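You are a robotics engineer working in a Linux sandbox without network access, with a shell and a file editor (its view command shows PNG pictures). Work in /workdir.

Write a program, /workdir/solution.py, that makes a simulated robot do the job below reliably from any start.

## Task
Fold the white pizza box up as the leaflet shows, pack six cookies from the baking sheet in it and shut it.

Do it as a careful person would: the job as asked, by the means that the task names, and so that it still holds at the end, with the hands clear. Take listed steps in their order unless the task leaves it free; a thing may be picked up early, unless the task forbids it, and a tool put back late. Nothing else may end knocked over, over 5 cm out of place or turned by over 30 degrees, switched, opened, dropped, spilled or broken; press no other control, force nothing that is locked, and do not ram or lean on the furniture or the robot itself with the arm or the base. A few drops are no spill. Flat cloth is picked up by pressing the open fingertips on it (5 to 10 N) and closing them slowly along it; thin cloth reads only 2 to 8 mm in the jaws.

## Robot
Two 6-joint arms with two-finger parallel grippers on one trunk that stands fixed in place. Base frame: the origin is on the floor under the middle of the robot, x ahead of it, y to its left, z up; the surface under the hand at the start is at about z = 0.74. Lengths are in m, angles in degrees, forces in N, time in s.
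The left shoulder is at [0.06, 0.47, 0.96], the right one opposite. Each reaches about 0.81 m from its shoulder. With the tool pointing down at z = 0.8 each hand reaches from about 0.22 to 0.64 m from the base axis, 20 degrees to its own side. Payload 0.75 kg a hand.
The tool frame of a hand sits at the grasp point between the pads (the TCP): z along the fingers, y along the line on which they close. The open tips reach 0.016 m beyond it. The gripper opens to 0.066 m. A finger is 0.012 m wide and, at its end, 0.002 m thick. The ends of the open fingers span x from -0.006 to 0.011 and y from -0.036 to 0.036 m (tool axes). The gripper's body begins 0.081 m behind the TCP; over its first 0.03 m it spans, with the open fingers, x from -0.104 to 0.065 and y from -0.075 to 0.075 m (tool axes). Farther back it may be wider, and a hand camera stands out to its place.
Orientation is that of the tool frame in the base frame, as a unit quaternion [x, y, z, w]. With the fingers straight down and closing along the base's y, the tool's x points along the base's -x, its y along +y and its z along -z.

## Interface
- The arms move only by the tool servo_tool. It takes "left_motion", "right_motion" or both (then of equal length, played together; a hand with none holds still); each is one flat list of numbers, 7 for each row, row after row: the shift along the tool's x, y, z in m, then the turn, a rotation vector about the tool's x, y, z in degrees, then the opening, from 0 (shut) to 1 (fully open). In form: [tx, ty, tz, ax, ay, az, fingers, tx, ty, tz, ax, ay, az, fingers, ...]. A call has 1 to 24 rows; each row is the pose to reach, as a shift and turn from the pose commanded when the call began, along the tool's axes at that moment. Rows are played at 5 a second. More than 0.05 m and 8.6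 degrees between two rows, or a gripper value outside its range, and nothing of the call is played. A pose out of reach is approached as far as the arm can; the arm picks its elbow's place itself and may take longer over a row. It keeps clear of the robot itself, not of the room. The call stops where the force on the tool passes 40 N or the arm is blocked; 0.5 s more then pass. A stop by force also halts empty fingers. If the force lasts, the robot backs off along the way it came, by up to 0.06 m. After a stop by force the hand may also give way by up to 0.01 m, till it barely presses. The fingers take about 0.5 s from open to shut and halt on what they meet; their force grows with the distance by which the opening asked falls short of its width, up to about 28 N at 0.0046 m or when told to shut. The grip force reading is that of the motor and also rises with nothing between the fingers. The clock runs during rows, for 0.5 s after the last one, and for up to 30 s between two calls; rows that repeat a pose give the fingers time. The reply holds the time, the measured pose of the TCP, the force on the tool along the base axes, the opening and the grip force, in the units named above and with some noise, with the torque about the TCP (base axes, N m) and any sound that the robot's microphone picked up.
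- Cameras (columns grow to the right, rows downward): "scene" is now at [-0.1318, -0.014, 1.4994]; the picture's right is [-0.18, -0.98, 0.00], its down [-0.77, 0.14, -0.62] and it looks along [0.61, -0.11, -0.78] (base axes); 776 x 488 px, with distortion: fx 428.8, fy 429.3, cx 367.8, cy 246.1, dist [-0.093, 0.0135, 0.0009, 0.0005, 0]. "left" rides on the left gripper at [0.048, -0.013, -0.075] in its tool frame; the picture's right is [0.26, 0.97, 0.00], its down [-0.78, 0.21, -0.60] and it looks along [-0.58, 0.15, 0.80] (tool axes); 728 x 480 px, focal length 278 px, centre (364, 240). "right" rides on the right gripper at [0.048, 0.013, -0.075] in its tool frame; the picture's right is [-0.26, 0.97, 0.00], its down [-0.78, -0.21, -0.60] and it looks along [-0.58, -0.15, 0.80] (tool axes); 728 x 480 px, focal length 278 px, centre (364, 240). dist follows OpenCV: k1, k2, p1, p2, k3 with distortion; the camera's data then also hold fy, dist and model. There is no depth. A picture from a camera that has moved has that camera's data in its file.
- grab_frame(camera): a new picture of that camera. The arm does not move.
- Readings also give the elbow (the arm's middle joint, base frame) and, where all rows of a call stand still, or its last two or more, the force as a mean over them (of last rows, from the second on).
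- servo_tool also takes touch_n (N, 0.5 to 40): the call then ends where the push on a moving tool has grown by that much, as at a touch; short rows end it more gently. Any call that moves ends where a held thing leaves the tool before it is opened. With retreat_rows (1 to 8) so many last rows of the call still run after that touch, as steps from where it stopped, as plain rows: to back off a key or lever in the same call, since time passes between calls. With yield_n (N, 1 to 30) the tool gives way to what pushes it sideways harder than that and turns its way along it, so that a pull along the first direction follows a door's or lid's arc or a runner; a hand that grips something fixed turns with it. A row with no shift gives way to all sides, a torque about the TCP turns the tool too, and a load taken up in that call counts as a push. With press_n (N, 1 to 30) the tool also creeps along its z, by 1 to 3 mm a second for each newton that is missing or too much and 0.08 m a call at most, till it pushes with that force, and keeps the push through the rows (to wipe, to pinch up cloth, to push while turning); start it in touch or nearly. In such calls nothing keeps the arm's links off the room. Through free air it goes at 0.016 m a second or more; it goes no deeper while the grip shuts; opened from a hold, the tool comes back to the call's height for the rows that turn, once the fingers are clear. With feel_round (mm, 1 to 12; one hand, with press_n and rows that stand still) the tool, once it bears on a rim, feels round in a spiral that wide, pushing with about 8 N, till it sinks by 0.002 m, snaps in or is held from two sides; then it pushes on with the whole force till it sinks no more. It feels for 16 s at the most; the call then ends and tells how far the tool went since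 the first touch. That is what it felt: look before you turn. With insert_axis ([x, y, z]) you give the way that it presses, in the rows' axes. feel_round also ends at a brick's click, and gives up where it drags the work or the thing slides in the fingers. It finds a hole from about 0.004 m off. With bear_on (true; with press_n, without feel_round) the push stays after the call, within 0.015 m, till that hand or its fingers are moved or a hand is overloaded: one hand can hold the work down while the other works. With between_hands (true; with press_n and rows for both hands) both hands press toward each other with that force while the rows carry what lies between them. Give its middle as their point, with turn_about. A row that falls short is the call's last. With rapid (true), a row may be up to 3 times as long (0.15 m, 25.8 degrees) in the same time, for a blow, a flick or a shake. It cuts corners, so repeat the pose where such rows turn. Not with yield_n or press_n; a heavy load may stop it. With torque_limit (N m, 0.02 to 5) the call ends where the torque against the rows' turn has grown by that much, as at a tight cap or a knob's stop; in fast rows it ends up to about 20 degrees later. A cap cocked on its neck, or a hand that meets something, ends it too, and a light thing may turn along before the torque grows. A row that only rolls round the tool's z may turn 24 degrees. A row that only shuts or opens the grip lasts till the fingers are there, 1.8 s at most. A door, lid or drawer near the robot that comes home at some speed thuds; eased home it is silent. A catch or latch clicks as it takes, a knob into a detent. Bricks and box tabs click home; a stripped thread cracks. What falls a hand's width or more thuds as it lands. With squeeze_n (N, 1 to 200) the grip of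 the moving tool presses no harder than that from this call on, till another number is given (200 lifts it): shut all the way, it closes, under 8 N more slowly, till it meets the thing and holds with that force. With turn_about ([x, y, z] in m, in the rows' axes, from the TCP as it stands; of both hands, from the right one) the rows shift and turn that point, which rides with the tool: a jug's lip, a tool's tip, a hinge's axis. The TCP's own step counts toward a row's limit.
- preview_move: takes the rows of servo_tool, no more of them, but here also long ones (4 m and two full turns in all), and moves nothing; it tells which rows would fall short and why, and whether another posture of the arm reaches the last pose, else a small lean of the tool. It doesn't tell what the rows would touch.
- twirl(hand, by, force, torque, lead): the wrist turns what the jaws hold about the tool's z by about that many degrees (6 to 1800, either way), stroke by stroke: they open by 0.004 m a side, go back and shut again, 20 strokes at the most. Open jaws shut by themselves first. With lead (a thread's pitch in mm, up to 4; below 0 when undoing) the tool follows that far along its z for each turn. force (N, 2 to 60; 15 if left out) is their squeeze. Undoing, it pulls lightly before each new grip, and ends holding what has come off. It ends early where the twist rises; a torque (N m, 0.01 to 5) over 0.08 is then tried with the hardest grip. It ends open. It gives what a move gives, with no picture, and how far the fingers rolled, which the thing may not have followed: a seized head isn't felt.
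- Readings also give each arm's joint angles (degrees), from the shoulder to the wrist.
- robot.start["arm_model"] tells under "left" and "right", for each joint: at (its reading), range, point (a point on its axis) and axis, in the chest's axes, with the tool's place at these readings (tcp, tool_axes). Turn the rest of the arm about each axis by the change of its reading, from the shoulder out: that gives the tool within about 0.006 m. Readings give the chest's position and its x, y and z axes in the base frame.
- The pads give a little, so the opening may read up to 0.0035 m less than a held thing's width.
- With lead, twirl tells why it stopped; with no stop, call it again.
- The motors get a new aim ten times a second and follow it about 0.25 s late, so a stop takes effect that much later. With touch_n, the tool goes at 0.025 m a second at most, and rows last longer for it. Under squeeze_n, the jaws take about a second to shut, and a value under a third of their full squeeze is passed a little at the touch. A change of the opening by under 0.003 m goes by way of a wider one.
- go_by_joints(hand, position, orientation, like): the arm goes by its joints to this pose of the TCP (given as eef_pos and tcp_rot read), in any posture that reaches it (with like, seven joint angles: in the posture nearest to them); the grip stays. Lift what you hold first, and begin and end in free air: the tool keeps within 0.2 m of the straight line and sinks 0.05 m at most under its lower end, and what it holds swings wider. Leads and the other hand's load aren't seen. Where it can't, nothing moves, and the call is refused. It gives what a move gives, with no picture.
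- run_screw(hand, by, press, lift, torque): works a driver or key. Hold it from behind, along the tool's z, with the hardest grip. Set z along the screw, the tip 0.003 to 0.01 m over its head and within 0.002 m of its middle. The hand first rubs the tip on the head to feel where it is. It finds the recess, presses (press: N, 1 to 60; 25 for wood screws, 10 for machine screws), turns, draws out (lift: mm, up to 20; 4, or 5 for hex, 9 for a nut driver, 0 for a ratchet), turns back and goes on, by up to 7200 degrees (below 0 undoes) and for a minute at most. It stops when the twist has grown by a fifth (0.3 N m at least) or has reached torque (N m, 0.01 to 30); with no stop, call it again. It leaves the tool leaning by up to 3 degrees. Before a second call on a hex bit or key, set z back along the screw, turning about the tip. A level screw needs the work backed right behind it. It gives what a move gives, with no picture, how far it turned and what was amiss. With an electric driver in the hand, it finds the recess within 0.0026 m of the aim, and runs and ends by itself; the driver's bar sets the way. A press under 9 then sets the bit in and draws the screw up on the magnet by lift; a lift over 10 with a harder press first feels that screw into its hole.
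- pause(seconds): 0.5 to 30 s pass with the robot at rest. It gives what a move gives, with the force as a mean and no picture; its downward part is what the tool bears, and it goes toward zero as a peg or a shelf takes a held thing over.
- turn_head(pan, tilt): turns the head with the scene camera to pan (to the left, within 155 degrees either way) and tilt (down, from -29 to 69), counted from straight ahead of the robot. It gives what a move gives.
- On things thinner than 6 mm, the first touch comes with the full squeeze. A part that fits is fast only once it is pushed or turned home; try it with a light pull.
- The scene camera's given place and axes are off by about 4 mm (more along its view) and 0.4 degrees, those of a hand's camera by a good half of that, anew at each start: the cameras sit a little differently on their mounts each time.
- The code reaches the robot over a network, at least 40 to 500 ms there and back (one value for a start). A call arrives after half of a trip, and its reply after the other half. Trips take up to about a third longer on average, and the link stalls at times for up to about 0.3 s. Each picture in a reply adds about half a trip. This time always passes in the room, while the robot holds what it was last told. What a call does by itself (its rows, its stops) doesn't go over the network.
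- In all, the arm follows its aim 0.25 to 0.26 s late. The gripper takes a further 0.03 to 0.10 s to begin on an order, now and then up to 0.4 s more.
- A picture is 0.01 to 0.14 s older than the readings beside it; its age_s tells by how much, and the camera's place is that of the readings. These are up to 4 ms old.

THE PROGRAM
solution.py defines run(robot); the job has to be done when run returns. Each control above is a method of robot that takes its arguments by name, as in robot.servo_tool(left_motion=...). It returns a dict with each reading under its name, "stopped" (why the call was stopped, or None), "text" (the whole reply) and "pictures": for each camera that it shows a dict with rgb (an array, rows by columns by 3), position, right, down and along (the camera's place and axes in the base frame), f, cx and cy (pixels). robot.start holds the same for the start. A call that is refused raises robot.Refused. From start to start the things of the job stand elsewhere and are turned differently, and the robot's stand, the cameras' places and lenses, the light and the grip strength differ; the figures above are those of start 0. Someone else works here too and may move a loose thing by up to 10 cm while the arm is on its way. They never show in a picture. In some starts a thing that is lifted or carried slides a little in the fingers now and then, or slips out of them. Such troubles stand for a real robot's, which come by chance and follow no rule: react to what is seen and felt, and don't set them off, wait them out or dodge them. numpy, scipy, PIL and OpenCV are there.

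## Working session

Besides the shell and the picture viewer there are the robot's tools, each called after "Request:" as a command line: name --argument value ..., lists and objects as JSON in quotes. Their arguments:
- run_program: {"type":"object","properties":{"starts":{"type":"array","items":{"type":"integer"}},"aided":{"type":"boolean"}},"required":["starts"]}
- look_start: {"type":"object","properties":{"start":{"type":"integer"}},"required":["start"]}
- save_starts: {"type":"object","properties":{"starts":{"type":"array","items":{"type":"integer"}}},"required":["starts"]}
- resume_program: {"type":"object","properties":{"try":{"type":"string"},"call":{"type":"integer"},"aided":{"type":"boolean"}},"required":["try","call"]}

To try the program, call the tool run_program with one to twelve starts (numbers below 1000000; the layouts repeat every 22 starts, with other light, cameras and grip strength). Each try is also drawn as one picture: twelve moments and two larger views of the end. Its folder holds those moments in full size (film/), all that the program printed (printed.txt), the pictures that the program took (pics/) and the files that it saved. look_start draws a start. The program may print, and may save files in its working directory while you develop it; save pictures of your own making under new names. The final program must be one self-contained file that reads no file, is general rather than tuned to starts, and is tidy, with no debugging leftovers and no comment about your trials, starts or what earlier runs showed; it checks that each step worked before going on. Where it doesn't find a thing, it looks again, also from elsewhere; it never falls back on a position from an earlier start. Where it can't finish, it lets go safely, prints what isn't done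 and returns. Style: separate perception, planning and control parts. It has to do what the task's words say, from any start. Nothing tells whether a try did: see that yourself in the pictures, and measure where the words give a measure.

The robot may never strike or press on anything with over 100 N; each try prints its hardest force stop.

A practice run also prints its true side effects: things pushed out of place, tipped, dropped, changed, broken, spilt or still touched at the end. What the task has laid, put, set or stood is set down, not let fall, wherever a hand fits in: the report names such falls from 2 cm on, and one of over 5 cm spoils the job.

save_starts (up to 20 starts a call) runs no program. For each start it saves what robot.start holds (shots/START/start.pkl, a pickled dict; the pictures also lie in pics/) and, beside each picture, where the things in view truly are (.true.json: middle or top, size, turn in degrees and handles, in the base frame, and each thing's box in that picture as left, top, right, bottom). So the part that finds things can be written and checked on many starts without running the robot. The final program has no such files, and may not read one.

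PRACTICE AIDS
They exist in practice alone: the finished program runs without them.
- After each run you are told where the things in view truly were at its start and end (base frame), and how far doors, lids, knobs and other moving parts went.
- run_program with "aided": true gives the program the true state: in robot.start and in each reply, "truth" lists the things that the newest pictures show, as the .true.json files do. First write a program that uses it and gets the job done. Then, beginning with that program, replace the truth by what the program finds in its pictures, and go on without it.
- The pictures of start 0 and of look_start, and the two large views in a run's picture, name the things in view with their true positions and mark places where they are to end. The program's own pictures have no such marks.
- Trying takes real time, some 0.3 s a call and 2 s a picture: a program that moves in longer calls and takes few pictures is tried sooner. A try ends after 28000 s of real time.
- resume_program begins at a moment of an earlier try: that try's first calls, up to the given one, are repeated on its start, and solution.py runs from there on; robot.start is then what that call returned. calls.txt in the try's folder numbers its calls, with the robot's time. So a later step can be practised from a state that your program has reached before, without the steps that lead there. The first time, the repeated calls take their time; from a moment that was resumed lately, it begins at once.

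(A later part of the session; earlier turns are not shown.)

Request:
run_program --starts '[31,30,33,29,35,23,27,41]' --aided true

```text
start 31: the program ran to its end; ended at 2002 s after 1133 calls; force stops 2, the hardest at 45 N; side effects: cookie box lid is still touched; picture: runs/065_start31/film.png
truly, at the start (base frame, m): white pizza box middle [0.368, -0.26, 0.741], turned -169.0 degrees; cookie middle [0.306, 0.07, 0.753], turned 174.0 degrees; white pizza box inside top [0.369, -0.262, 0.743], turned -169.0 degrees; cookie middle [0.465, 0.108, 0.753], turned -26.0 degrees; cookie middle [0.484, 0.031, 0.753], turned -76.0 degrees; cookie middle [0.404, 0.011, 0.753], turned 24.0 degrees; cookie middle [0.325, -0.008, 0.753], turned 124.0 degrees; cookie middle [0.386, 0.089, 0.753], turned 74.0 degrees; white pizza box front wall middle [0.344, -0.137, 0.741], turned to -0.0 degrees (shut 90.0, open 0.0); white pizza box wall top middle [0.339, -0.11, 0.741], turned to -0.0 degrees (shut 90.0, open 0.0); white pizza box right side middle [0.25, -0.284, 0.741], turned to 0.0 degrees (shut 90.0, open 0.0); white pizza box left side middle [0.487, -0.237, 0.741], turned to 0.0 degrees (shut 90.0, open 0.0); white pizza box inner wall middle [0.334, -0.084, 0.741], turned to 0.0 degrees (shut 90.0, open 0.0); baking sheet middle [0.395, 0.05, 0.742], turned 104.0 degrees; white pizza box right front ear middle [0.226, -0.158, 0.741], turned to -0.0 degrees (shut 90.0, open 0.0); white pizza box left front ear middle [0.462, -0.112, 0.741], turned to -0.0 degrees (shut 90.0, open 0.0)
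truly, at the end (base frame, m): white pizza box middle [0.359, -0.203, 0.741], turned -171.0 degrees; cookie middle [0.298, -0.176, 0.752], turned -6.0 degrees; white pizza box back wall middle [0.375, -0.303, 0.766], turned to 90.5 degrees (shut 90.0, open 0.0); white pizza box lid flap middle [0.343, -0.109, 0.836], turned to 67.3 degrees (shut 90.0, open 0.0); white pizza box wall top middle [0.343, -0.105, 0.79], turned to 88.9 degrees (shut 90.0, open 0.0); white pizza box right front ear middle [0.276, -0.116, 0.766], turned to 89.6 degrees (shut 90.0, open 0.0); white pizza box inner wall middle [0.343, -0.109, 0.766], turned to 90.3 degrees (shut 90.0, open 0.0); white pizza box front wall middle [0.342, -0.102, 0.766], turned to 89.4 degrees (shut 90.0, open 0.0); white pizza box right lid wing middle [0.268, -0.218, 0.803], turned to 91.8 degrees (shut 90.0, open 0.0); white pizza box lid middle [0.36, -0.212, 0.82], turned to 71.0 degrees (shut 90.0, open 0.0); white pizza box right side middle [0.263, -0.218, 0.766], turned to 89.4 degrees (shut 90.0, open 0.0); baking sheet middle [0.395, 0.05, 0.742], turned 104.0 degrees; box leaflet middle [0.658, -0.244, 0.873], turned -91.0 degrees; stand pillar middle [0.466, 0.252, 0.789], turned -90.0 degrees; stand pillar middle [0.518, 0.252, 0.789], turned -90.0 degrees
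truly, parts that move: white pizza box front wall turns from 90 (shut) to 0 (open) degrees: -0 at the start, -0.4 to 90.6 on the way, 89.4 at the end; white pizza box wall top turns from 90 (shut) to 0 (open) degrees: -0 at the start, -0 to 90.7 on the way, 88.9 at the end; white pizza box right side turns from 90 (shut) to 0 (open) degrees: 0 at the start, 0 to 134.8 on the way, 89.4 at the end; white pizza box left side turns from 90 (shut) to 0 (open) degrees: 0 at the start, 0 to 136.3 on the way, 89.2 at the end; white pizza box inner wall turns from 90 (shut) to 0 (open) degrees: 0 at the start, 0 to 113.9 on the way, 90.3 at the end; white pizza box right front ear turns from 90 (shut) to 0 (open) degrees: -0 at the start, -0.8 to 143.2 on the way, 89.6 at the end; white pizza box left front ear turns from 90 (shut) to 0 (open) degrees: -0 at the start, -2.7 to 146.9 on the way, 89.9 at the end; white pizza box right back ear turns from 90 (shut) to 0 (open) degrees: 0 at the start, -0.8 to 162.5 on the way, 90.1 at the end
folding the flap up: the flap cannot be seen
folding the flap up: the flap cannot be seen
folding the flap up: the flap cannot be seen
folding the flap up: the flap cannot be seen
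folding the flap up: the flap cannot be seen
packing six cookies: stopped in row 10 (right hand): the held thing left the tool; the commanded pose is now the measured one
e 2182, in act
    self.tuck_lid(flap)
    ~~~~~~~~~~~~~^^^^^^
  File "solution.py", line 64, in g
    r=f(s,*a,**k)
  File "solution.py", line 64, in g
    r=f(s,*a,**k)
  File "/workdir/job.py", line 2226, in tuck_lid
    right.move([low])
    ~~~~~~~~~~^^^^^^^
  File "solution.py", line 97, in move
    S.now={};S.job.link.call('grab_frame',camera='scene');n=S.n
             ~~~~~~~~~~~~~~~^^^^^^^^^^^^^^^^^^^^^^^^^^^^^
  File "solution.py", line 14, in call
    if S.clock>S.limit: raise TimeoutError('dev abort')
                        ^^^^^^^^^^^^^^^^^^^^^^^^^^^^^^^
TimeoutError: dev abort

start 30: the program ran to its end; ended at 1016 s after 554 calls; force stops 0; side effects: none; picture: runs/065_start30/film.png
truly, at the start (base frame, m): white pizza box middle [0.379, -0.275, 0.741], turned 168.0 degrees; cookie middle [0.478, 0.087, 0.753], turned -64.0 degrees; white pizza box inside top [0.379, -0.276, 0.743], turned 168.0 degrees; cookie middle [0.323, -0.01, 0.753], turned 146.0 degrees; cookie middle [0.487, 0.008, 0.753], turned -14.0 degrees; cookie middle [0.405, -0.001, 0.753], turned -114.0 degrees; cookie middle [0.396, 0.079, 0.753], turned -164.0 degrees; cookie middle [0.315, 0.07, 0.753], turned 96.0 degrees; baking sheet middle [0.401, 0.039, 0.742], turned -84.0 degrees; stand pillar middle [0.516, 0.252, 0.789], turned -90.0 degrees; white pizza box right front ear middle [0.287, -0.125, 0.741], turned to -0.0 degrees (shut 90.0, open 0.0); stand pillar middle [0.568, 0.252, 0.789], turned -90.0 degrees; white pizza box inner wall middle [0.416, -0.098,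 0.741], turned to 0.0 degrees (shut 90.0, open 0.0); white pizza box front wall middle [0.405, -0.151, 0.741], turned to -0.0 degrees (shut 90.0, open 0.0); white pizza box right side middle [0.261, -0.25, 0.741], turned to 0.0 degrees (shut 90.0, open 0.0); white pizza box wall top middle [0.41, -0.125, 0.741], turned to -0.0 degrees (shut 90.0, open 0.0)
truly, at the end (base frame, m): white pizza box middle [0.318, -0.166, 0.742], turned 177.0 degrees; cookie middle [0.478, 0.087, 0.753], turned -64.0 degrees; white pizza box inside top [0.318, -0.167, 0.744], turned 177.0 degrees; cookie middle [0.327, 0.015, 0.753], turned 133.0 degrees; cookie middle [0.487, 0.008, 0.753], turned -14.0 degrees; cookie middle [0.405, -0.001, 0.753], turned -114.0 degrees; cookie middle [0.397, 0.079, 0.753], turned -164.0 degrees; cookie middle [0.315, 0.07, 0.753], turned 96.0 degrees; white pizza box left side middle [0.419, -0.172, 0.766], turned to 80.2 degrees (shut 90.0, open 0.0); white pizza box left front ear middle [0.396, -0.071, 0.771], turned to 89.0 degrees (shut 90.0, open 0.0); white pizza box left back ear middle [0.387, -0.271, 0.77], turned to 84.3 degrees (shut 90.0, open 0.0); white pizza box front wall middle [0.325, -0.042, 0.752], turned to 22.8 degrees (shut 90.0, open 0.0); white pizza box inner wall middle [0.326, -0.026, 0.787], turned to 77.2 degrees (shut 90.0, open 0.0); white pizza box back wall middle [0.311, -0.291, 0.741], turned to 0.4 degrees (shut 90.0, open 0.0); white pizza box wall top middle [0.327, -0.018, 0.764], turned to 17.5 degrees (shut 90.0, open 0.0); white pizza box right front ear middle [0.251, -0.063, 0.773], turned to 88.0 degrees (shut 90.0, open 0.0)
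truly, parts that move: white pizza box right front ear turns from 90 (shut) to 0 (open) degrees: -0 at the start, -1.7 to 148.8 on the way, 88 at the end; white pizza box inner wall turns from 90 (shut) to 0 (open) degrees: 0 at the start, 0 to 142.9 on the way, 77.2 at the end; white pizza box front wall turns from 90 (shut) to 0 (open) degrees: -0 at the start, -0.1 to 90.6 on the way, 22.8 at the end; white pizza box right side turns from 90 (shut) to 0 (open) degrees: 0 at the start, 0 to 135.3 on the way, 76.9 at the end; white pizza box wall top turns from 90 (shut) to 0 (open) degrees: -0 at the start, -0 to 44.7 on the way, 17.5 at the end; white pizza box left front ear turns from 90 (shut) to 0 (open) degrees: -0 at the start, -0.7 to 150.3 on the way, 89 at the end; white pizza box lid turns from 90 (shut) to 0 (open) degrees: 0 at the start, -0.1 to 0.2 on the way, 0 at the end; white pizza box right lid wing turns from 90 (shut) to 0 (open) degrees: 0 at the start, 0 to 0.4 on the way, 0.4 at the end
folding the front wall and locking it: the inner wall did not roll in
folding the front wall and locking it: the inner wall did not roll in
folding the front wall and locking it: the inner wall did not roll in
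uesses()])
    ~~~~~~~~~~~~^^^^^^^^^^^^^^^^^^^^^^^^^^^^^^^^^^^^^^^^^^^^^^^^^^^^^^^^^^^^^^^^^^^^^^^^^^^^^^^^^^^^
  File "solution.py", line 64, in g
    r=f(s,*a,**k)
  File "/workdir/job.py", line 1724, in persist
    act()
    ~~~^^
  File "/workdir/job.py", line 2008, in act
    self.roll_front()
    ~~~~~~~~~~~~~~~^^
  File "solution.py", line 63, in g
    if before: before(s,*a)
               ~~~~~~^^^^^^
  File "solution.py", line 115, in rolls
    if S.rolls>3: raise TimeoutError('dev abort: rolls')
                  ^^^^^^^^^^^^^^^^^^^^^^^^^^^^^^^^^^^^^^
TimeoutError: dev abort: rolls

start 33: the program ran to its end; ended at 1319 s after 832 calls; force stops 0; side effects: none; picture: runs/065_start33/film.png
truly, at the start (base frame, m): white pizza box middle [0.446, -0.249, 0.741], turned -168.0 degrees; cookie middle [0.39, 0.085, 0.753], turned 157.0 degrees; white pizza box inside top [0.446, -0.251, 0.743], turned -168.0 degrees; cookie middle [0.381, 0.166, 0.753], turned 57.0 degrees; cookie middle [0.46, 0.176, 0.753], turned 7.0 degrees; cookie middle [0.47, 0.094, 0.753], turned 107.0 degrees; cookie middle [0.4, 0.003, 0.753], turned -103.0 degrees; cookie middle [0.48, 0.013, 0.753], turned -153.0 degrees; white pizza box right front ear middle [0.302, -0.149, 0.741], turned to -0.0 degrees (shut 90.0, open 0.0); white pizza box front wall middle [0.42, -0.126, 0.741], turned to -0.0 degrees (shut 90.0, open 0.0); baking sheet middle [0.43, 0.089, 0.742], turned -173.0 degrees; white pizza box wall top middle [0.415, -0.099, 0.741], turned to -0.0 degrees (shut 90.0, open 0.0); white pizza box inner wall middle [0.409, -0.073, 0.741], turned to 0.0 degrees (shut 90.0, open 0.0); white pizza box right side middle [0.328, -0.274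, 0.741], turned to 0.0 degrees (shut 90.0, open 0.0); white pizza box left front ear middle [0.538, -0.1, 0.741], turned to -0.0 degrees (shut 90.0, open 0.0); white pizza box right back ear middle [0.354, -0.396, 0.741], turned to 0.0 degrees (shut 90.0, open 0.0)
truly, at the end (base frame, m): white pizza box middle [0.445, -0.129, 0.741], turned -173.0 degrees; white pizza box inside top [0.446, -0.131, 0.743], turned -173.0 degrees; white pizza box back wall middle [0.457, -0.231, 0.766], turned to 87.5 degrees (shut 90.0, open 0.0); white pizza box right lid wing middle [0.355, -0.144, 0.768], turned to 90.2 degrees (shut 90.0, open 0.0); white pizza box right side middle [0.349, -0.141, 0.766], turned to 89.6 degrees (shut 90.0, open 0.0); white pizza box lid middle [0.446, -0.137, 0.787], turned to 93.9 degrees (shut 90.0, open 0.0); pink ice cream ball middle [0.626, 0.34, 0.771], turned -20.0 degrees; purple t-shirt middle [0.439, -0.807, 0.771]; stand pillar middle [0.616, 0.252, 0.789], turned -90.0 degrees
truly, parts that move: white pizza box right front ear turns from 90 (shut) to 0 (open) degrees: -0 at the start, -0.9 to 146 on the way, 89.6 at the end; white pizza box front wall turns from 90 (shut) to 0 (open) degrees: -0 at the start, -0.1 to 90.6 on the way, 89.4 at the end; white pizza box wall top turns from 90 (shut) to 0 (open) degrees: -0 at the start, -0.4 to 97 on the way, 93.8 at the end; white pizza box inner wall turns from 90 (shut) to 0 (open) degrees: 0 at the start, 0 to 110.9 on the way, 85.4 at the end; white pizza box right side turns from 90 (shut) to 0 (open) degrees: 0 at the start, 0 to 134.5 on the way, 89.6 at the end; white pizza box left front ear turns from 90 (shut) to 0 (open) degrees: -0 at the start, -1.7 to 148.5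 on the way, 89.6 at the end; white pizza box right back ear turns from 90 (shut) to 0 (open) degrees: 0 at the start, -0.4 to 161.6 on the way, 89.8 at the end; white pizza box left side turns from 90 (shut) to 0 (open) degrees: 0 at the start, 0 to 135.6 on the way, 90.1 at the end
Done: the box is folded, packed with six cookies and shut.

start 29: the program ran to its end; ended at 1873 s after 1087 calls; force stops 0; side effects: none; picture: runs/065_start29/film.png
truly, at the start (base frame, m): white pizza box middle [0.468, -0.193, 0.741], turned 178.0 degrees; cookie middle [0.363, 0.145, 0.753], turned 140.0 degrees; white pizza box inside top [0.467, -0.194, 0.743], turned 178.0 degrees; cookie middle [0.446, 0.225, 0.753], turned -170.0 degrees; cookie middle [0.527, 0.145, 0.753], turned -20.0 degrees; cookie middle [0.528, 0.225, 0.753], turned -70.0 degrees; cookie middle [0.364, 0.225, 0.753], turned 90.0 degrees; cookie middle [0.445, 0.145, 0.753], turned -120.0 degrees; baking sheet middle [0.445, 0.185, 0.742], turned -90.0 degrees; white pizza box right front ear middle [0.351, -0.061, 0.741], turned to -0.0 degrees (shut 90.0, open 0.0); white pizza box front wall middle [0.472, -0.067, 0.741], turned to -0.0 degrees (shut 90.0, open 0.0); white pizza box wall top middle [0.473, -0.039, 0.741], turned to -0.0 degrees (shut 90.0, open 0.0); white pizza box inner wall middle [0.474, -0.013, 0.741], turned to 0.0 degrees (shut 90.0, open 0.0); white pizza box right side middle [0.347, -0.188, 0.741], turned to 0.0 degrees (shut 90.0, open 0.0); stand pillar middle [0.616, 0.302, 0.789], turned -90.0 degrees; white pizza box left front ear middle [0.592, -0.069, 0.741], turned to -0.0 degrees (shut 90.0, open 0.0)
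truly, at the end (base frame, m): white pizza box middle [0.466, -0.021, 0.741], turned -172.0 degrees; cookie middle [0.528, -0.043, 0.752], turned 147.0 degrees; white pizza box inside top [0.467, -0.023, 0.743], turned -172.0 degrees; cookie middle [0.418, -0.063, 0.752], turned -131.0 degrees; cookie middle [0.476, -0.077, 0.752], turned -30.0 degrees; cookie middle [0.461, -0.01, 0.752], turned -85.0 degrees; cookie middle [0.517, 0.025, 0.752], turned 142.0 degrees; cookie middle [0.412, 0.007, 0.752], turned 177.0 degrees; white pizza box right lid wing middle [0.388, -0.12, 0.87], turned to 89.7 degrees (shut 90.0, open 0.0); purple t-shirt middle [0.439, -0.757, 0.771]; baking sheet middle [0.445, 0.185, 0.742], turned -90.0 degrees; pink ice cream ball middle [0.626, 0.39, 0.771], turned -20.0 degrees; stand pillar middle [0.616, 0.302, 0.789], turned -90.0 degrees; white pizza box lid middle [0.482, -0.125, 0.872], turned to 54.2 degrees (shut 90.0, open 0.0); white pizza box lid flap middle [0.475, -0.081, 0.973], turned to 50.4 degrees (shut 90.0, open 0.0); white pizza box right back ear middle [0.412, -0.129, 0.766], turned to 89.3 degrees (shut 90.0, open 0.0)
truly, parts that move: white pizza box right front ear turns from 90 (shut) to 0 (open) degrees: -0 at the start, -0.4 to 147.5 on the way, 89.6 at the end; white pizza box front wall turns from 90 (shut) to 0 (open) degrees: -0 at the start, -0.2 to 90.6 on the way, 89.4 at the end; white pizza box wall top turns from 90 (shut) to 0 (open) degrees: -0 at the start, -0.4 to 97 on the way, 91.6 at the end; white pizza box inner wall turns from 90 (shut) to 0 (open) degrees: 0 at the start, 0 to 110.7 on the way, 87.5 at the end; white pizza box right side turns from 90 (shut) to 0 (open) degrees: 0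 at the start, 0 to 134.3 on the way, 89.5 at the end; white pizza box left front ear turns from 90 (shut) to 0 (open) degrees: -0 at the start, -0.3 to 149.2 on the way, 90.1 at the end; white pizza box right back ear turns from 90 (shut) to 0 (open) degrees: 0 at the start, -0.2 to 162.8 on the way, 89.3 at the end; white pizza box right lid wing turns from 90 (shut) to 0 (open) degrees: 0 at the start, 0 to 164.8 on the way, 89.7 at the end
shutting the lid: the wings did not go inside the tray
Not done: shutting the lid.

start 35: the program ran to its end; ended at 1219 s after 766 calls; force stops 0; side effects: none; picture: runs/065_start35/film.png
truly, at the start (base frame, m): white pizza box middle [0.357, -0.199, 0.741], turned -148.0 degrees; cookie middle [0.478, 0.12, 0.753], turned -20.0 degrees; white pizza box inside top [0.357, -0.201, 0.743], turned -148.0 degrees; cookie middle [0.478, 0.2, 0.753], turned -70.0 degrees; cookie middle [0.396, 0.2, 0.753], turned -170.0 degrees; cookie middle [0.314, 0.12, 0.753], turned 140.0 degrees; cookie middle [0.314, 0.2, 0.753], turned 90.0 degrees; cookie middle [0.396, 0.12, 0.753], turned -120.0 degrees; baking sheet middle [0.396, 0.16, 0.742], turned -90.0 degrees; white pizza box front wall middle [0.29, -0.092, 0.741], turned to -0.0 degrees (shut 90.0, open 0.0); white pizza box wall top middle [0.276, -0.069, 0.741], turned to 0.0 degrees (shut 90.0, open 0.0); white pizza box inner wall middle [0.262, -0.046, 0.741], turned to 0.0 degrees (shut 90.0, open 0.0); white pizza box left front ear middle [0.392, -0.027, 0.741], turned to -0.0 degrees (shut 90.0, open 0.0); white pizza box left side middle [0.459, -0.135, 0.741], turned to 0.0 degrees (shut 90.0, open 0.0); stand pillar middle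 [0.516, 0.352, 0.789], turned -90.0 degrees; white pizza box right side middle [0.254, -0.263, 0.741], turned to 0.0 degrees (shut 90.0, open 0.0)
truly, at the end (base frame, m): white pizza box middle [0.443, -0.018, 0.741], turned -178.0 degrees; white pizza box inside top [0.443, -0.02, 0.743], turned -178.0 degrees; stand pillar middle [0.516, 0.352, 0.789], turned -90.0 degrees; pink ice cream ball middle [0.526, 0.44, 0.771], turned -20.0 degrees; purple t-shirt middle [0.339, -0.707, 0.771]; stand pillar middle [0.568, 0.352, 0.789], turned -90.0 degrees; purple ice cream ball middle [0.596, 0.44, 0.771], turned 120.0 degrees; wafer roll middle [0.616, 0.352, 0.783], turned -90.0 degrees; baking sheet middle [0.396, 0.161, 0.742], turned -89.0 degrees; white pizza box back wall middle [0.446, -0.121, 0.766], turned to 87.7 degrees (shut 90.0, open 0.0); wafer roll middle [0.652, 0.352, 0.783], turned -90.0 degrees; blue ice cream ball middle [0.666, 0.44, 0.771], turned -90.0 degrees; topping board middle [0.651, 0.4, 0.755], turned -90.0 degrees
truly, parts that move: white pizza box front wall turns from 90 (shut) to 0 (open) degrees: -0 at the start, -0.1 to 90.6 on the way, 89.4 at the end; white pizza box wall top turns from 90 (shut) to 0 (open) degrees: 0 at the start, 0 to 97.1 on the way, 93.2 at the end; white pizza box inner wall turns from 90 (shut) to 0 (open) degrees: 0 at the start, 0 to 110.9 on the way, 86 at the end; white pizza box left front ear turns from 90 (shut) to 0 (open) degrees: -0 at the start, -0.4 to 151.3 on the way, 89.6 at the end; white pizza box left side turns from 90 (shut) to 0 (open) degrees: 0 at the start, 0 to 134.5 on the way, 89.7 at the end; white pizza box right side turns from 90 (shut) to 0 (open) degrees: 0 at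 the start, 0 to 134.9 on the way, 89.6 at the end; white pizza box right back ear turns from 90 (shut) to 0 (open) degrees: 0 at the start, -0.9 to 162.4 on the way, 89.9 at the end; white pizza box right lid wing turns from 90 (shut) to 0 (open) degrees: 0 at the start, 0 to 162.2 on the way, 90.2 at the end
Done: the box is folded, packed with six cookies and shut.

start 23: the program ran to its end; ended at 1466 s after 911 calls; force stops 0; side effects: none; picture: runs/065_start23/film.png
truly, at the start (base frame, m): white pizza box middle [0.322, -0.074, 0.741], turned 158.0 degrees; cookie middle [0.317, 0.225, 0.753], turned 114.0 degrees; white pizza box inside top [0.322, -0.076, 0.743], turned 158.0 degrees; cookie middle [0.481, 0.237, 0.753], turned -86.0 degrees; cookie middle [0.393, 0.311, 0.753], turned 64.0 degrees; cookie middle [0.475, 0.317, 0.753], turned -36.0 degrees; cookie middle [0.399, 0.231, 0.753], turned 14.0 degrees; cookie middle [0.311, 0.305, 0.753], turned 164.0 degrees; stand pillar middle [0.466, 0.402, 0.789], turned -90.0 degrees; stand pillar middle [0.518, 0.402, 0.789], turned -90.0 degrees; pink ice cream ball middle [0.476, 0.49, 0.771], turned -20.0 degrees; wafer roll middle [0.566, 0.402, 0.783], turned -90.0 degrees; purple ice cream ball middle [0.546, 0.49, 0.771], turned 120.0 degrees; wafer roll middle [0.602, 0.402, 0.783], turned -90.0 degrees; white pizza box right side middle [0.21, -0.029, 0.741], turned to 0.0 degrees (shut 90.0, open 0.0); white pizza box right front ear middle [0.258, 0.089, 0.741], turned to -0.0 degrees (shut 90.0, open 0.0)
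truly, at the end (base frame, m): white pizza box middle [0.453, -0.061, 0.741], turned -177.0 degrees; white pizza box inside top [0.453, -0.063, 0.743], turned -177.0 degrees; stand pillar middle [0.466, 0.402, 0.789], turned -90.0 degrees; pink ice cream ball middle [0.476, 0.49, 0.771], turned -20.0 degrees; purple t-shirt middle [0.289, -0.657, 0.771]; stand pillar middle [0.518, 0.402, 0.789], turned -90.0 degrees; baking sheet middle [0.396, 0.271, 0.742], turned 94.0 degrees; purple ice cream ball middle [0.546, 0.49, 0.771], turned 120.0 degrees; wafer roll middle [0.566, 0.402, 0.783], turned -90.0 degrees; wafer roll middle [0.602, 0.402, 0.783], turned -90.0 degrees; blue ice cream ball middle [0.616, 0.49, 0.771], turned -90.0 degrees; topping board middle [0.601, 0.45, 0.755], turned -90.0 degrees; white pizza box back wall middle [0.458, -0.164, 0.766], turned to 87.6 degrees (shut 90.0, open 0.0); wafer roll middle [0.638, 0.402, 0.783], turned -90.0 degrees; checked dishcloth middle [0.551, -0.65, 0.742]; wafer roll middle [0.674, 0.402, 0.783], turned -90.0 degrees
truly, parts that move: white pizza box right side turns from 90 (shut) to 0 (open) degrees: 0 at the start, 0 to 132.6 on the way, 89.5 at the end; white pizza box right front ear turns from 90 (shut) to 0 (open) degrees: -0 at the start, -0 to 143.8 on the way, 89.6 at the end; white pizza box front wall turns from 90 (shut) to 0 (open) degrees: -0 at the start, -0.1 to 90.7 on the way, 89.4 at the end; white pizza box wall top turns from 90 (shut) to 0 (open) degrees: -0 at the start, -0 to 87.5 on the way, 86.7 at the end; white pizza box inner wall turns from 90 (shut) to 0 (open) degrees: 0 at the start, 0 to 123.9 on the way, 92.5 at the end; white pizza box lid flap turns from 90 (shut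) to 0 (open) degrees: 0 at the start, 0 to 116.2 on the way, 85.6 at the end; white pizza box left lid wing turns from 90 (shut) to 0 (open) degrees: 0 at the start, 0 to 163.3 on the way, 94.7 at the end; white pizza box lid turns from 90 (shut) to 0 (open) degrees: -0 at the start, -1.2 to 94.1 on the way, 94.1 at the end
packing six cookies: stopped in row 9 (right hand): the held thing left the tool; the commanded pose is now the measured one
packing six cookies: the cookie is not between the fingers
Done: the box is folded, packed with six cookies and shut.

start 27: the program ran to its end; ended at 1390 s after 858 calls; force stops 0; side effects: none; picture: runs/065_start27/film.png
truly, at the start (base frame, m): white pizza box middle [0.311, -0.299, 0.741], turned -157.0 degrees; cookie middle [0.36, 0.051, 0.753], turned -3.0 degrees; white pizza box inside top [0.312, -0.301, 0.743], turned -157.0 degrees; cookie middle [0.298, 0.147, 0.753], turned 147.0 degrees; cookie middle [0.378, 0.128, 0.753], turned 47.0 degrees; cookie middle [0.28, 0.069, 0.753], turned 97.0 degrees; cookie middle [0.458, 0.11, 0.753], turned -53.0 degrees; cookie middle [0.439, 0.032, 0.753], turned -103.0 degrees; baking sheet middle [0.369, 0.089, 0.742], turned 77.0 degrees; stand pillar middle [0.466, 0.252, 0.789], turned -90.0 degrees; white pizza box left side middle [0.423, -0.253, 0.741], turned to 0.0 degrees (shut 90.0, open 0.0); white pizza box left front ear middle [0.373, -0.135, 0.741], turned to -0.0 degrees (shut 90.0, open 0.0); white pizza box front wall middle [0.263, -0.183, 0.741], turned to -0.0 degrees (shut 90.0, open 0.0); white pizza box wall top middle [0.252, -0.158, 0.741], turned to 0.0 degrees (shut 90.0, open 0.0); white pizza box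 inner wall middle [0.242, -0.133, 0.741], turned to 0.0 degrees (shut 90.0, open 0.0); stand pillar middle [0.518, 0.252, 0.789], turned -90.0 degrees
truly, at the end (base frame, m): white pizza box middle [0.415, -0.102, 0.741], turned 180.0 degrees; pink ice cream ball middle [0.476, 0.34, 0.771], turned -20.0 degrees; stand pillar middle [0.466, 0.252, 0.789], turned -90.0 degrees; white pizza box back wall middle [0.414, -0.204, 0.766], turned to 87.1 degrees (shut 90.0, open 0.0); purple ice cream ball middle [0.546, 0.34, 0.771], turned 120.0 degrees; stand pillar middle [0.518, 0.252, 0.789], turned -90.0 degrees; cone stand base middle [0.566, 0.605, 0.749], turned -90.0 degrees; wafer roll middle [0.566, 0.252, 0.783], turned -90.0 degrees; white pizza box right lid wing middle [0.323, -0.104, 0.776], turned to 90.7 degrees (shut 90.0, open 0.0); white pizza box lid middle [0.415, -0.109, 0.795], turned to 89.6 degrees (shut 90.0, open 0.0); purple t-shirt middle [0.289, -0.807, 0.771]; blue ice cream ball middle [0.616, 0.34, 0.771], turned -90.0 degrees; white pizza box right side middle [0.318, -0.101, 0.766], turned to 89.3 degrees (shut 90.0, open 0.0); wafer roll middle [0.602, 0.252, 0.783], turned -90.0 degrees; topping board middle [0.601, 0.3, 0.755], turned -90.0 degrees
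truly, parts that move: white pizza box left side turns from 90 (shut) to 0 (open) degrees: 0 at the start, 0 to 134.5 on the way, 89.5 at the end; white pizza box left front ear turns from 90 (shut) to 0 (open) degrees: -0 at the start, -0.6 to 149.4 on the way, 89.6 at the end; white pizza box front wall turns from 90 (shut) to 0 (open) degrees: -0 at the start, -0.2 to 90.6 on the way, 89.4 at the end; white pizza box wall top turns from 90 (shut) to 0 (open) degrees: 0 at the start, -0.5 to 91.9 on the way, 90.9 at the end; white pizza box inner wall turns from 90 (shut) to 0 (open) degrees: 0 at the start, 0 to 111 on the way, 88.3 at the end; white pizza box left back ear turns from 90 (shut) to 0 (open) degrees: 0 at the start, -0.4 to 162.4 on the way, 89.4 at the end; white pizza box right back ear turns from 90 (shut) to 0 (open) degrees: 0 at the start, -1.6 to 162.7 on the way, 89.6 at the end; white pizza box back wall turns from 90 (shut) to 0 (open) degrees: -0 at the start, -0.9 to 90.5 on the way, 87.1 at the end
packing six cookies: the cookie is not where it was
Done: the box is folded, packed with six cookies and shut.

start 41: the program ran to its end; ended at 1433 s after 866 calls; force stops 2, the hardest at 40 N; side effects: none; picture: runs/065_start41/film.png
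truly, at the start (base frame, m): white pizza box middle [0.448, -0.24, 0.741], turned -175.0 degrees; cookie middle [0.585, 0.194, 0.753], turned -17.0 degrees; white pizza box inside top [0.448, -0.242, 0.743], turned -175.0 degrees; cookie middle [0.51, 0.162, 0.753], turned 83.0 degrees; cookie middle [0.434, 0.13, 0.753], turned -177.0 degrees; cookie middle [0.541, 0.088, 0.753], turned 33.0 degrees; cookie middle [0.466, 0.056, 0.753], turned 133.0 degrees; cookie middle [0.616, 0.12, 0.753], turned -67.0 degrees; white pizza box right side middle [0.328, -0.251, 0.741], turned to 0.0 degrees (shut 90.0, open 0.0); white pizza box right front ear middle [0.316, -0.124, 0.741], turned to -0.0 degrees (shut 90.0, open 0.0); white pizza box front wall middle [0.437, -0.115, 0.741], turned to -0.0 degrees (shut 90.0, open 0.0); white pizza box wall top middle [0.434, -0.087, 0.741], turned to -0.0 degrees (shut 90.0, open 0.0); white pizza box inner wall middle [0.432, -0.061, 0.741], turned to 0.0 degrees (shut 90.0, open 0.0); baking sheet middle [0.525, 0.125, 0.742], turned 113.0 degrees; white pizza box right back ear middle [0.339, -0.376, 0.741], turned to 0.0 degrees (shut 90.0, open 0.0); white pizza box back wall middle [0.459, -0.365, 0.741], turned to -0.0 degrees (shut 90.0, open 0.0)
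truly, at the end (base frame, m): white pizza box middle [0.473, -0.053, 0.741], turned -173.0 degrees; purple t-shirt middle [0.439, -0.757, 0.771]; pink ice cream ball middle [0.626, 0.39, 0.771], turned -20.0 degrees; stand pillar middle [0.616, 0.302, 0.789], turned -90.0 degrees; white pizza box back wall middle [0.486, -0.155, 0.766], turned to 87.2 degrees (shut 90.0, open 0.0)
truly, parts that move: white pizza box right side turns from 90 (shut) to 0 (open) degrees: 0 at the start, 0 to 134 on the way, 89.5 at the end; white pizza box right front ear turns from 90 (shut) to 0 (open) degrees: -0 at the start, -0.7 to 147.8 on the way, 89.6 at the end; white pizza box front wall turns from 90 (shut) to 0 (open) degrees: -0 at the start, -0.1 to 90.6 on the way, 89.4 at the end; white pizza box wall top turns from 90 (shut) to 0 (open) degrees: -0 at the start, -0.6 to 95 on the way, 92.9 at the end; white pizza box inner wall turns from 90 (shut) to 0 (open) degrees: 0 at the start, 0 to 111.7 on the way, 86.3 at the end; white pizza box right back ear turns from 90 (shut) to 0 (open) degrees: 0 at the start, -0.7 to 162.8 on the way, 89.9 at the end; white pizza box back wall turns from 90 (shut) to 0 (open) degrees: -0 at the start, -1.6 to 90.5 on the way, 87.2 at the end; white pizza box left side turns from 90 (shut) to 0 (open) degrees: 0 at the start, 0 to 133.8 on the way, 89.5 at the end
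shutting the lid: forced
Done: the box is folded, packed with six cookies and shut.
```

```bash
cd /workdir && ./rl 065_start30 1 42
```

```text
== 065_start30
 619 > roll_front
 635 #279 r [-94 49 21] e [-0 -0 -0] F [-4 -3 10] w2 fw=36 lfe=89
 635 plan roll l (0,0.05,1,0) c1
 640 #283 l [56 -204 52] e [1 3 -2] F [-0 1 2] w12 fw=36 wt=1 iw=1 rfe=88 lfe=89
 647 #288 l [51 -126 80] e [-2 -4 -2] F [2 -6 2] w29 fw=85 wt=5 iw=4 rfe=88
 649 #291 l [51 -105 67] e [-3 2 5] F [2 -6 5] w60 fw=91 wt=28 iw=14 rfe=94
 652 #294 l [50 -93 43] e [-2 4 4] F [1 -4 5] w60 fw=90 wt=45 iw=41 rfe=96
 655 #297 l [50 -96 30] e [-2 1 4] F [-1 -1 5] w49 fw=86 wt=40 iw=79 rfe=89
 657 #300 l [56 -98 22] e [3 0 -1] F [1 -3 7] w24 fw=89 wt=43 iw=105 rfe=89
 659 STOP row 1 (left hand): the held thing left the tool
 660 #304 r [-93 49 21] e [-0 0 -0] F [3 2 21] w2 fw=89 wt=43 iw=105 rfe=89
 660 #306 l [57 -96 19] e [5 -4 9] F [-2 7 1] w28 fw=89 wt=43 iw=105 rfe=89
 664 #309 l [56 -96 1] e [4 -4 -9] F [3 -8 4] w28 fw=89 wt=42 iw=114 rfe=90
 666 #312 l [57 -91 2] e [2 -1 -7] F [1 1 0] w36 fw=86 wt=23 iw=111 rfe=89
 669 #315 l [54 -92 10] e [-2 1 -0] F [-7 19 -8] w36 fw=86 wt=22 iw=113 rfe=89
 672 #318 l [54 -93 10] e [0 -1 0] F [-5 14 -8] w36 fw=86 wt=22 iw=114 rfe=89
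 674 shut l 35.1
 675 #322 l [55 -92 11] e [3 -5 1] F [7 -15 2] w35 fw=86 wt=22 iw=115 rfe=89
 678 #325 l [55 -92 7] e [4 -0 -3] F [7 -17 1] w34 fw=86 wt=22 iw=116 rfe=89
 680 #328 l [56 -92 7] e [-2 4 -3] F [-5 17 -8] w34 fw=85 wt=20 iw=117 rfe=89
 683 #331 l [55 -92 8] e [-0 -0 0] F [-5 14 -8] w34 fw=85 wt=20 iw=117 rfe=89
 685 shut l 34.2
 686 #335 l [54 -93 12] e [1 -2 2] F [7 -15 -1] w34 fw=86 wt=22 iw=116 rfe=89
 688 #338 l [54 -93 9] e [1 -0 -0] F [8 -18 1] w35 fw=86 wt=22 iw=116 rfe=89
 691 #341 l [54 -93 9] e [-4 4 -1] F [-6 17 -6] w33 fw=86 wt=21 iw=118 rfe=89
 693 #344 l [54 -93 10] e [-0 -0 0] F [-4 14 -8] w33 fw=86 wt=21 iw=119 rfe=89
 695 shut l 33.2
 695 !! folding the front wall and locking it: the inner wall did not roll in
 714 plan both_ends r (ls,0,-1,0,0) c1
 740 > roll_front
```

```bash
cd /workdir && for s in 31 33 29 35 23 27 41; do echo "== $s"; grep -E "##|!!|SOUND|STOP" runs/065_start$s/log.txt | grep -v "calibr\|touching" | sed -E 's/folding the //; s/\(the readings.*//; s/; the commanded.*//; s/stopped in //' | cut -c1-46 | awk '{printf "%s |", $0}' | sed -E 's/ +/ /g; s/## //g'; echo; done
```

```text
== 31
 106 left side up | 163 STOP row 4 (right hand): the held thing l | 225 right side up | 342 left back ear in | 394 right back ear in | 426 left front ear in | 480 right front ear in | 510 front wall and locking it | 630 STOP row 5 (left hand): the held thing le | 679 SOUND heard: click, click | 686 left wing up | 894 flap up |1043 STOP row 2 (right hand): the force on the |1044 !! flap up: the flap cannot be seen |1076 !! flap up: the flap cannot be seen |1109 !! flap up: the flap cannot be seen |1142 !! flap up: the flap cannot be seen |1174 !! flap up: the flap cannot be seen |1240 right wing up |1351 STOP row 2 (right hand): the force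 on the |1564 placing the tray for packing |1606 packing six cookies |1665 STOP row 7 (right hand): the force on the |1719 STOP row 10 (right hand): the held thing |1719 !! packing six cookies: row 10 (right han |1753 STOP row 6 (right hand): the force on the |1890 shutting the lid |
== 33
 96 right side up | 208 left side up | 329 left back ear in | 370 right back ear in | 401 left front ear in | 436 right front ear in | 464 front wall and locking it | 594 SOUND heard: click, click | 599 left wing up | 717 flap up | 782 right wing up | 899 placing the tray for packing | 899 packing six cookies | 951 STOP row 6 (left hand): the force on the |1033 STOP row 5 (right hand): the force on the |1087 STOP row 6 (right hand): the force on the |1168 STOP row 4 (left hand): the force on the |1176 shutting the lid |1318 !! Done: the box is folded, packed with s |
== 29
 119 right side up | 237 left side up | 315 STOP row 4 (right hand): the held thing l | 417 left back ear in | 459 right back ear in | 490 left front ear in | 527 right front ear in | 558 front wall and locking it | 686 SOUND heard: click, click | 702 left wing up | 881 flap up | 937 right wing up |1086 placing the tray for packing |1086 packing six cookies |1114 STOP row 1 (left hand): the force on the |1147 STOP row 2 (right hand): the force on the |1179 STOP row 4 (left hand): the force on the |1246 STOP row 5 (left hand): the force on the |1279 STOP row 3 (right hand): the force on the |1311 STOP row 6 (left hand): the force on the |1341 STOP row 2 (left hand): the force on the |1410 STOP row 4 (left hand): the force on the |1420 shutting the lid |1731 !! shutting the lid: the wings did not go |1873 !! Not done: shutting the lid. |
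== 35
 105 left side up | 249 right side up | 376 left back ear in | 418 right back ear in | 448 left front ear in | 500 right front ear in | 527 front wall and locking it | 631 SOUND heard: click, click | 637 left wing up | 754 flap up | 816 right wing up | 933 placing the tray for packing | 933 packing six cookies | 956 STOP row 2 (left hand): the force on the | 982 STOP row 1 (left hand): the force on the |1064 STOP row 1 (left hand): the force on the |1097 shutting the lid |1219 !! Done: the box is folded, packed with s |
== 23
 108 left side up | 238 right side up | 407 left back ear in | 447 right back ear in | 510 left front ear in | 562 right front ear in | 608 front wall and locking it | 672 STOP row 5 (left hand): the held thing le | 679 STOP row 8 (left hand): the held thing le | 742 SOUND heard: click, click | 752 left wing up | 863 flap up | 914 right wing up |1034 placing the tray for packing |1034 packing six cookies |1057 STOP row 3 (left hand): the force on the |1169 STOP row 4 (left hand): the force on the |1190 STOP row 9 (right hand): the held thing l |1190 !! packing six cookies: row 9 (right hand |1266 !! packing six cookies: the cookie is not |1292 STOP row 6 (left hand): the force on the |1330 shutting the lid |1466 !! Done: the box is folded, packed with s |
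== 27
 123 left side up | 266 right side up | 391 left back ear in | 442 right back ear in | 471 left front ear in | 504 right front ear in | 531 front wall and locking it | 618 STOP row 5 (left hand): the held thing le | 657 SOUND heard: click, click | 667 left wing up | 769 flap up | 847 right wing up | 980 placing the tray for packing | 980 packing six cookies |1103 STOP row 5 (left hand): the force on the |1158 STOP row 5 (left hand): the force on the |1170 !! packing six cookies: the cookie is not |1202 STOP row 5 (right hand): the force on the |1238 STOP row 5 (left hand): the force on the |1247 shutting the lid |1390 !! Done: the box is folded, packed with s |
== 41
 99 right side up | 217 left side up | 344 left back ear in | 386 right back ear in | 416 left front ear in | 451 right front ear in | 479 front wall and locking it | 601 SOUND heard: click, click | 612 left wing up | 734 flap up | 745 STOP row 3 (right hand): the force on the | 753 STOP row 2 (right hand): the force on the | 834 right wing up | 976 placing the tray for packing | 976 packing six cookies |1002 STOP row 6 (left hand): the force on the |1032 STOP row 5 (right hand): the force on the |1151 STOP row 5 (right hand): the force on the |1239 STOP row 2 (left hand): the force on the |1247 shutting the lid |1306 !! shutting the lid: forced |1432 !! Done: the box is folded, packed with s |
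```

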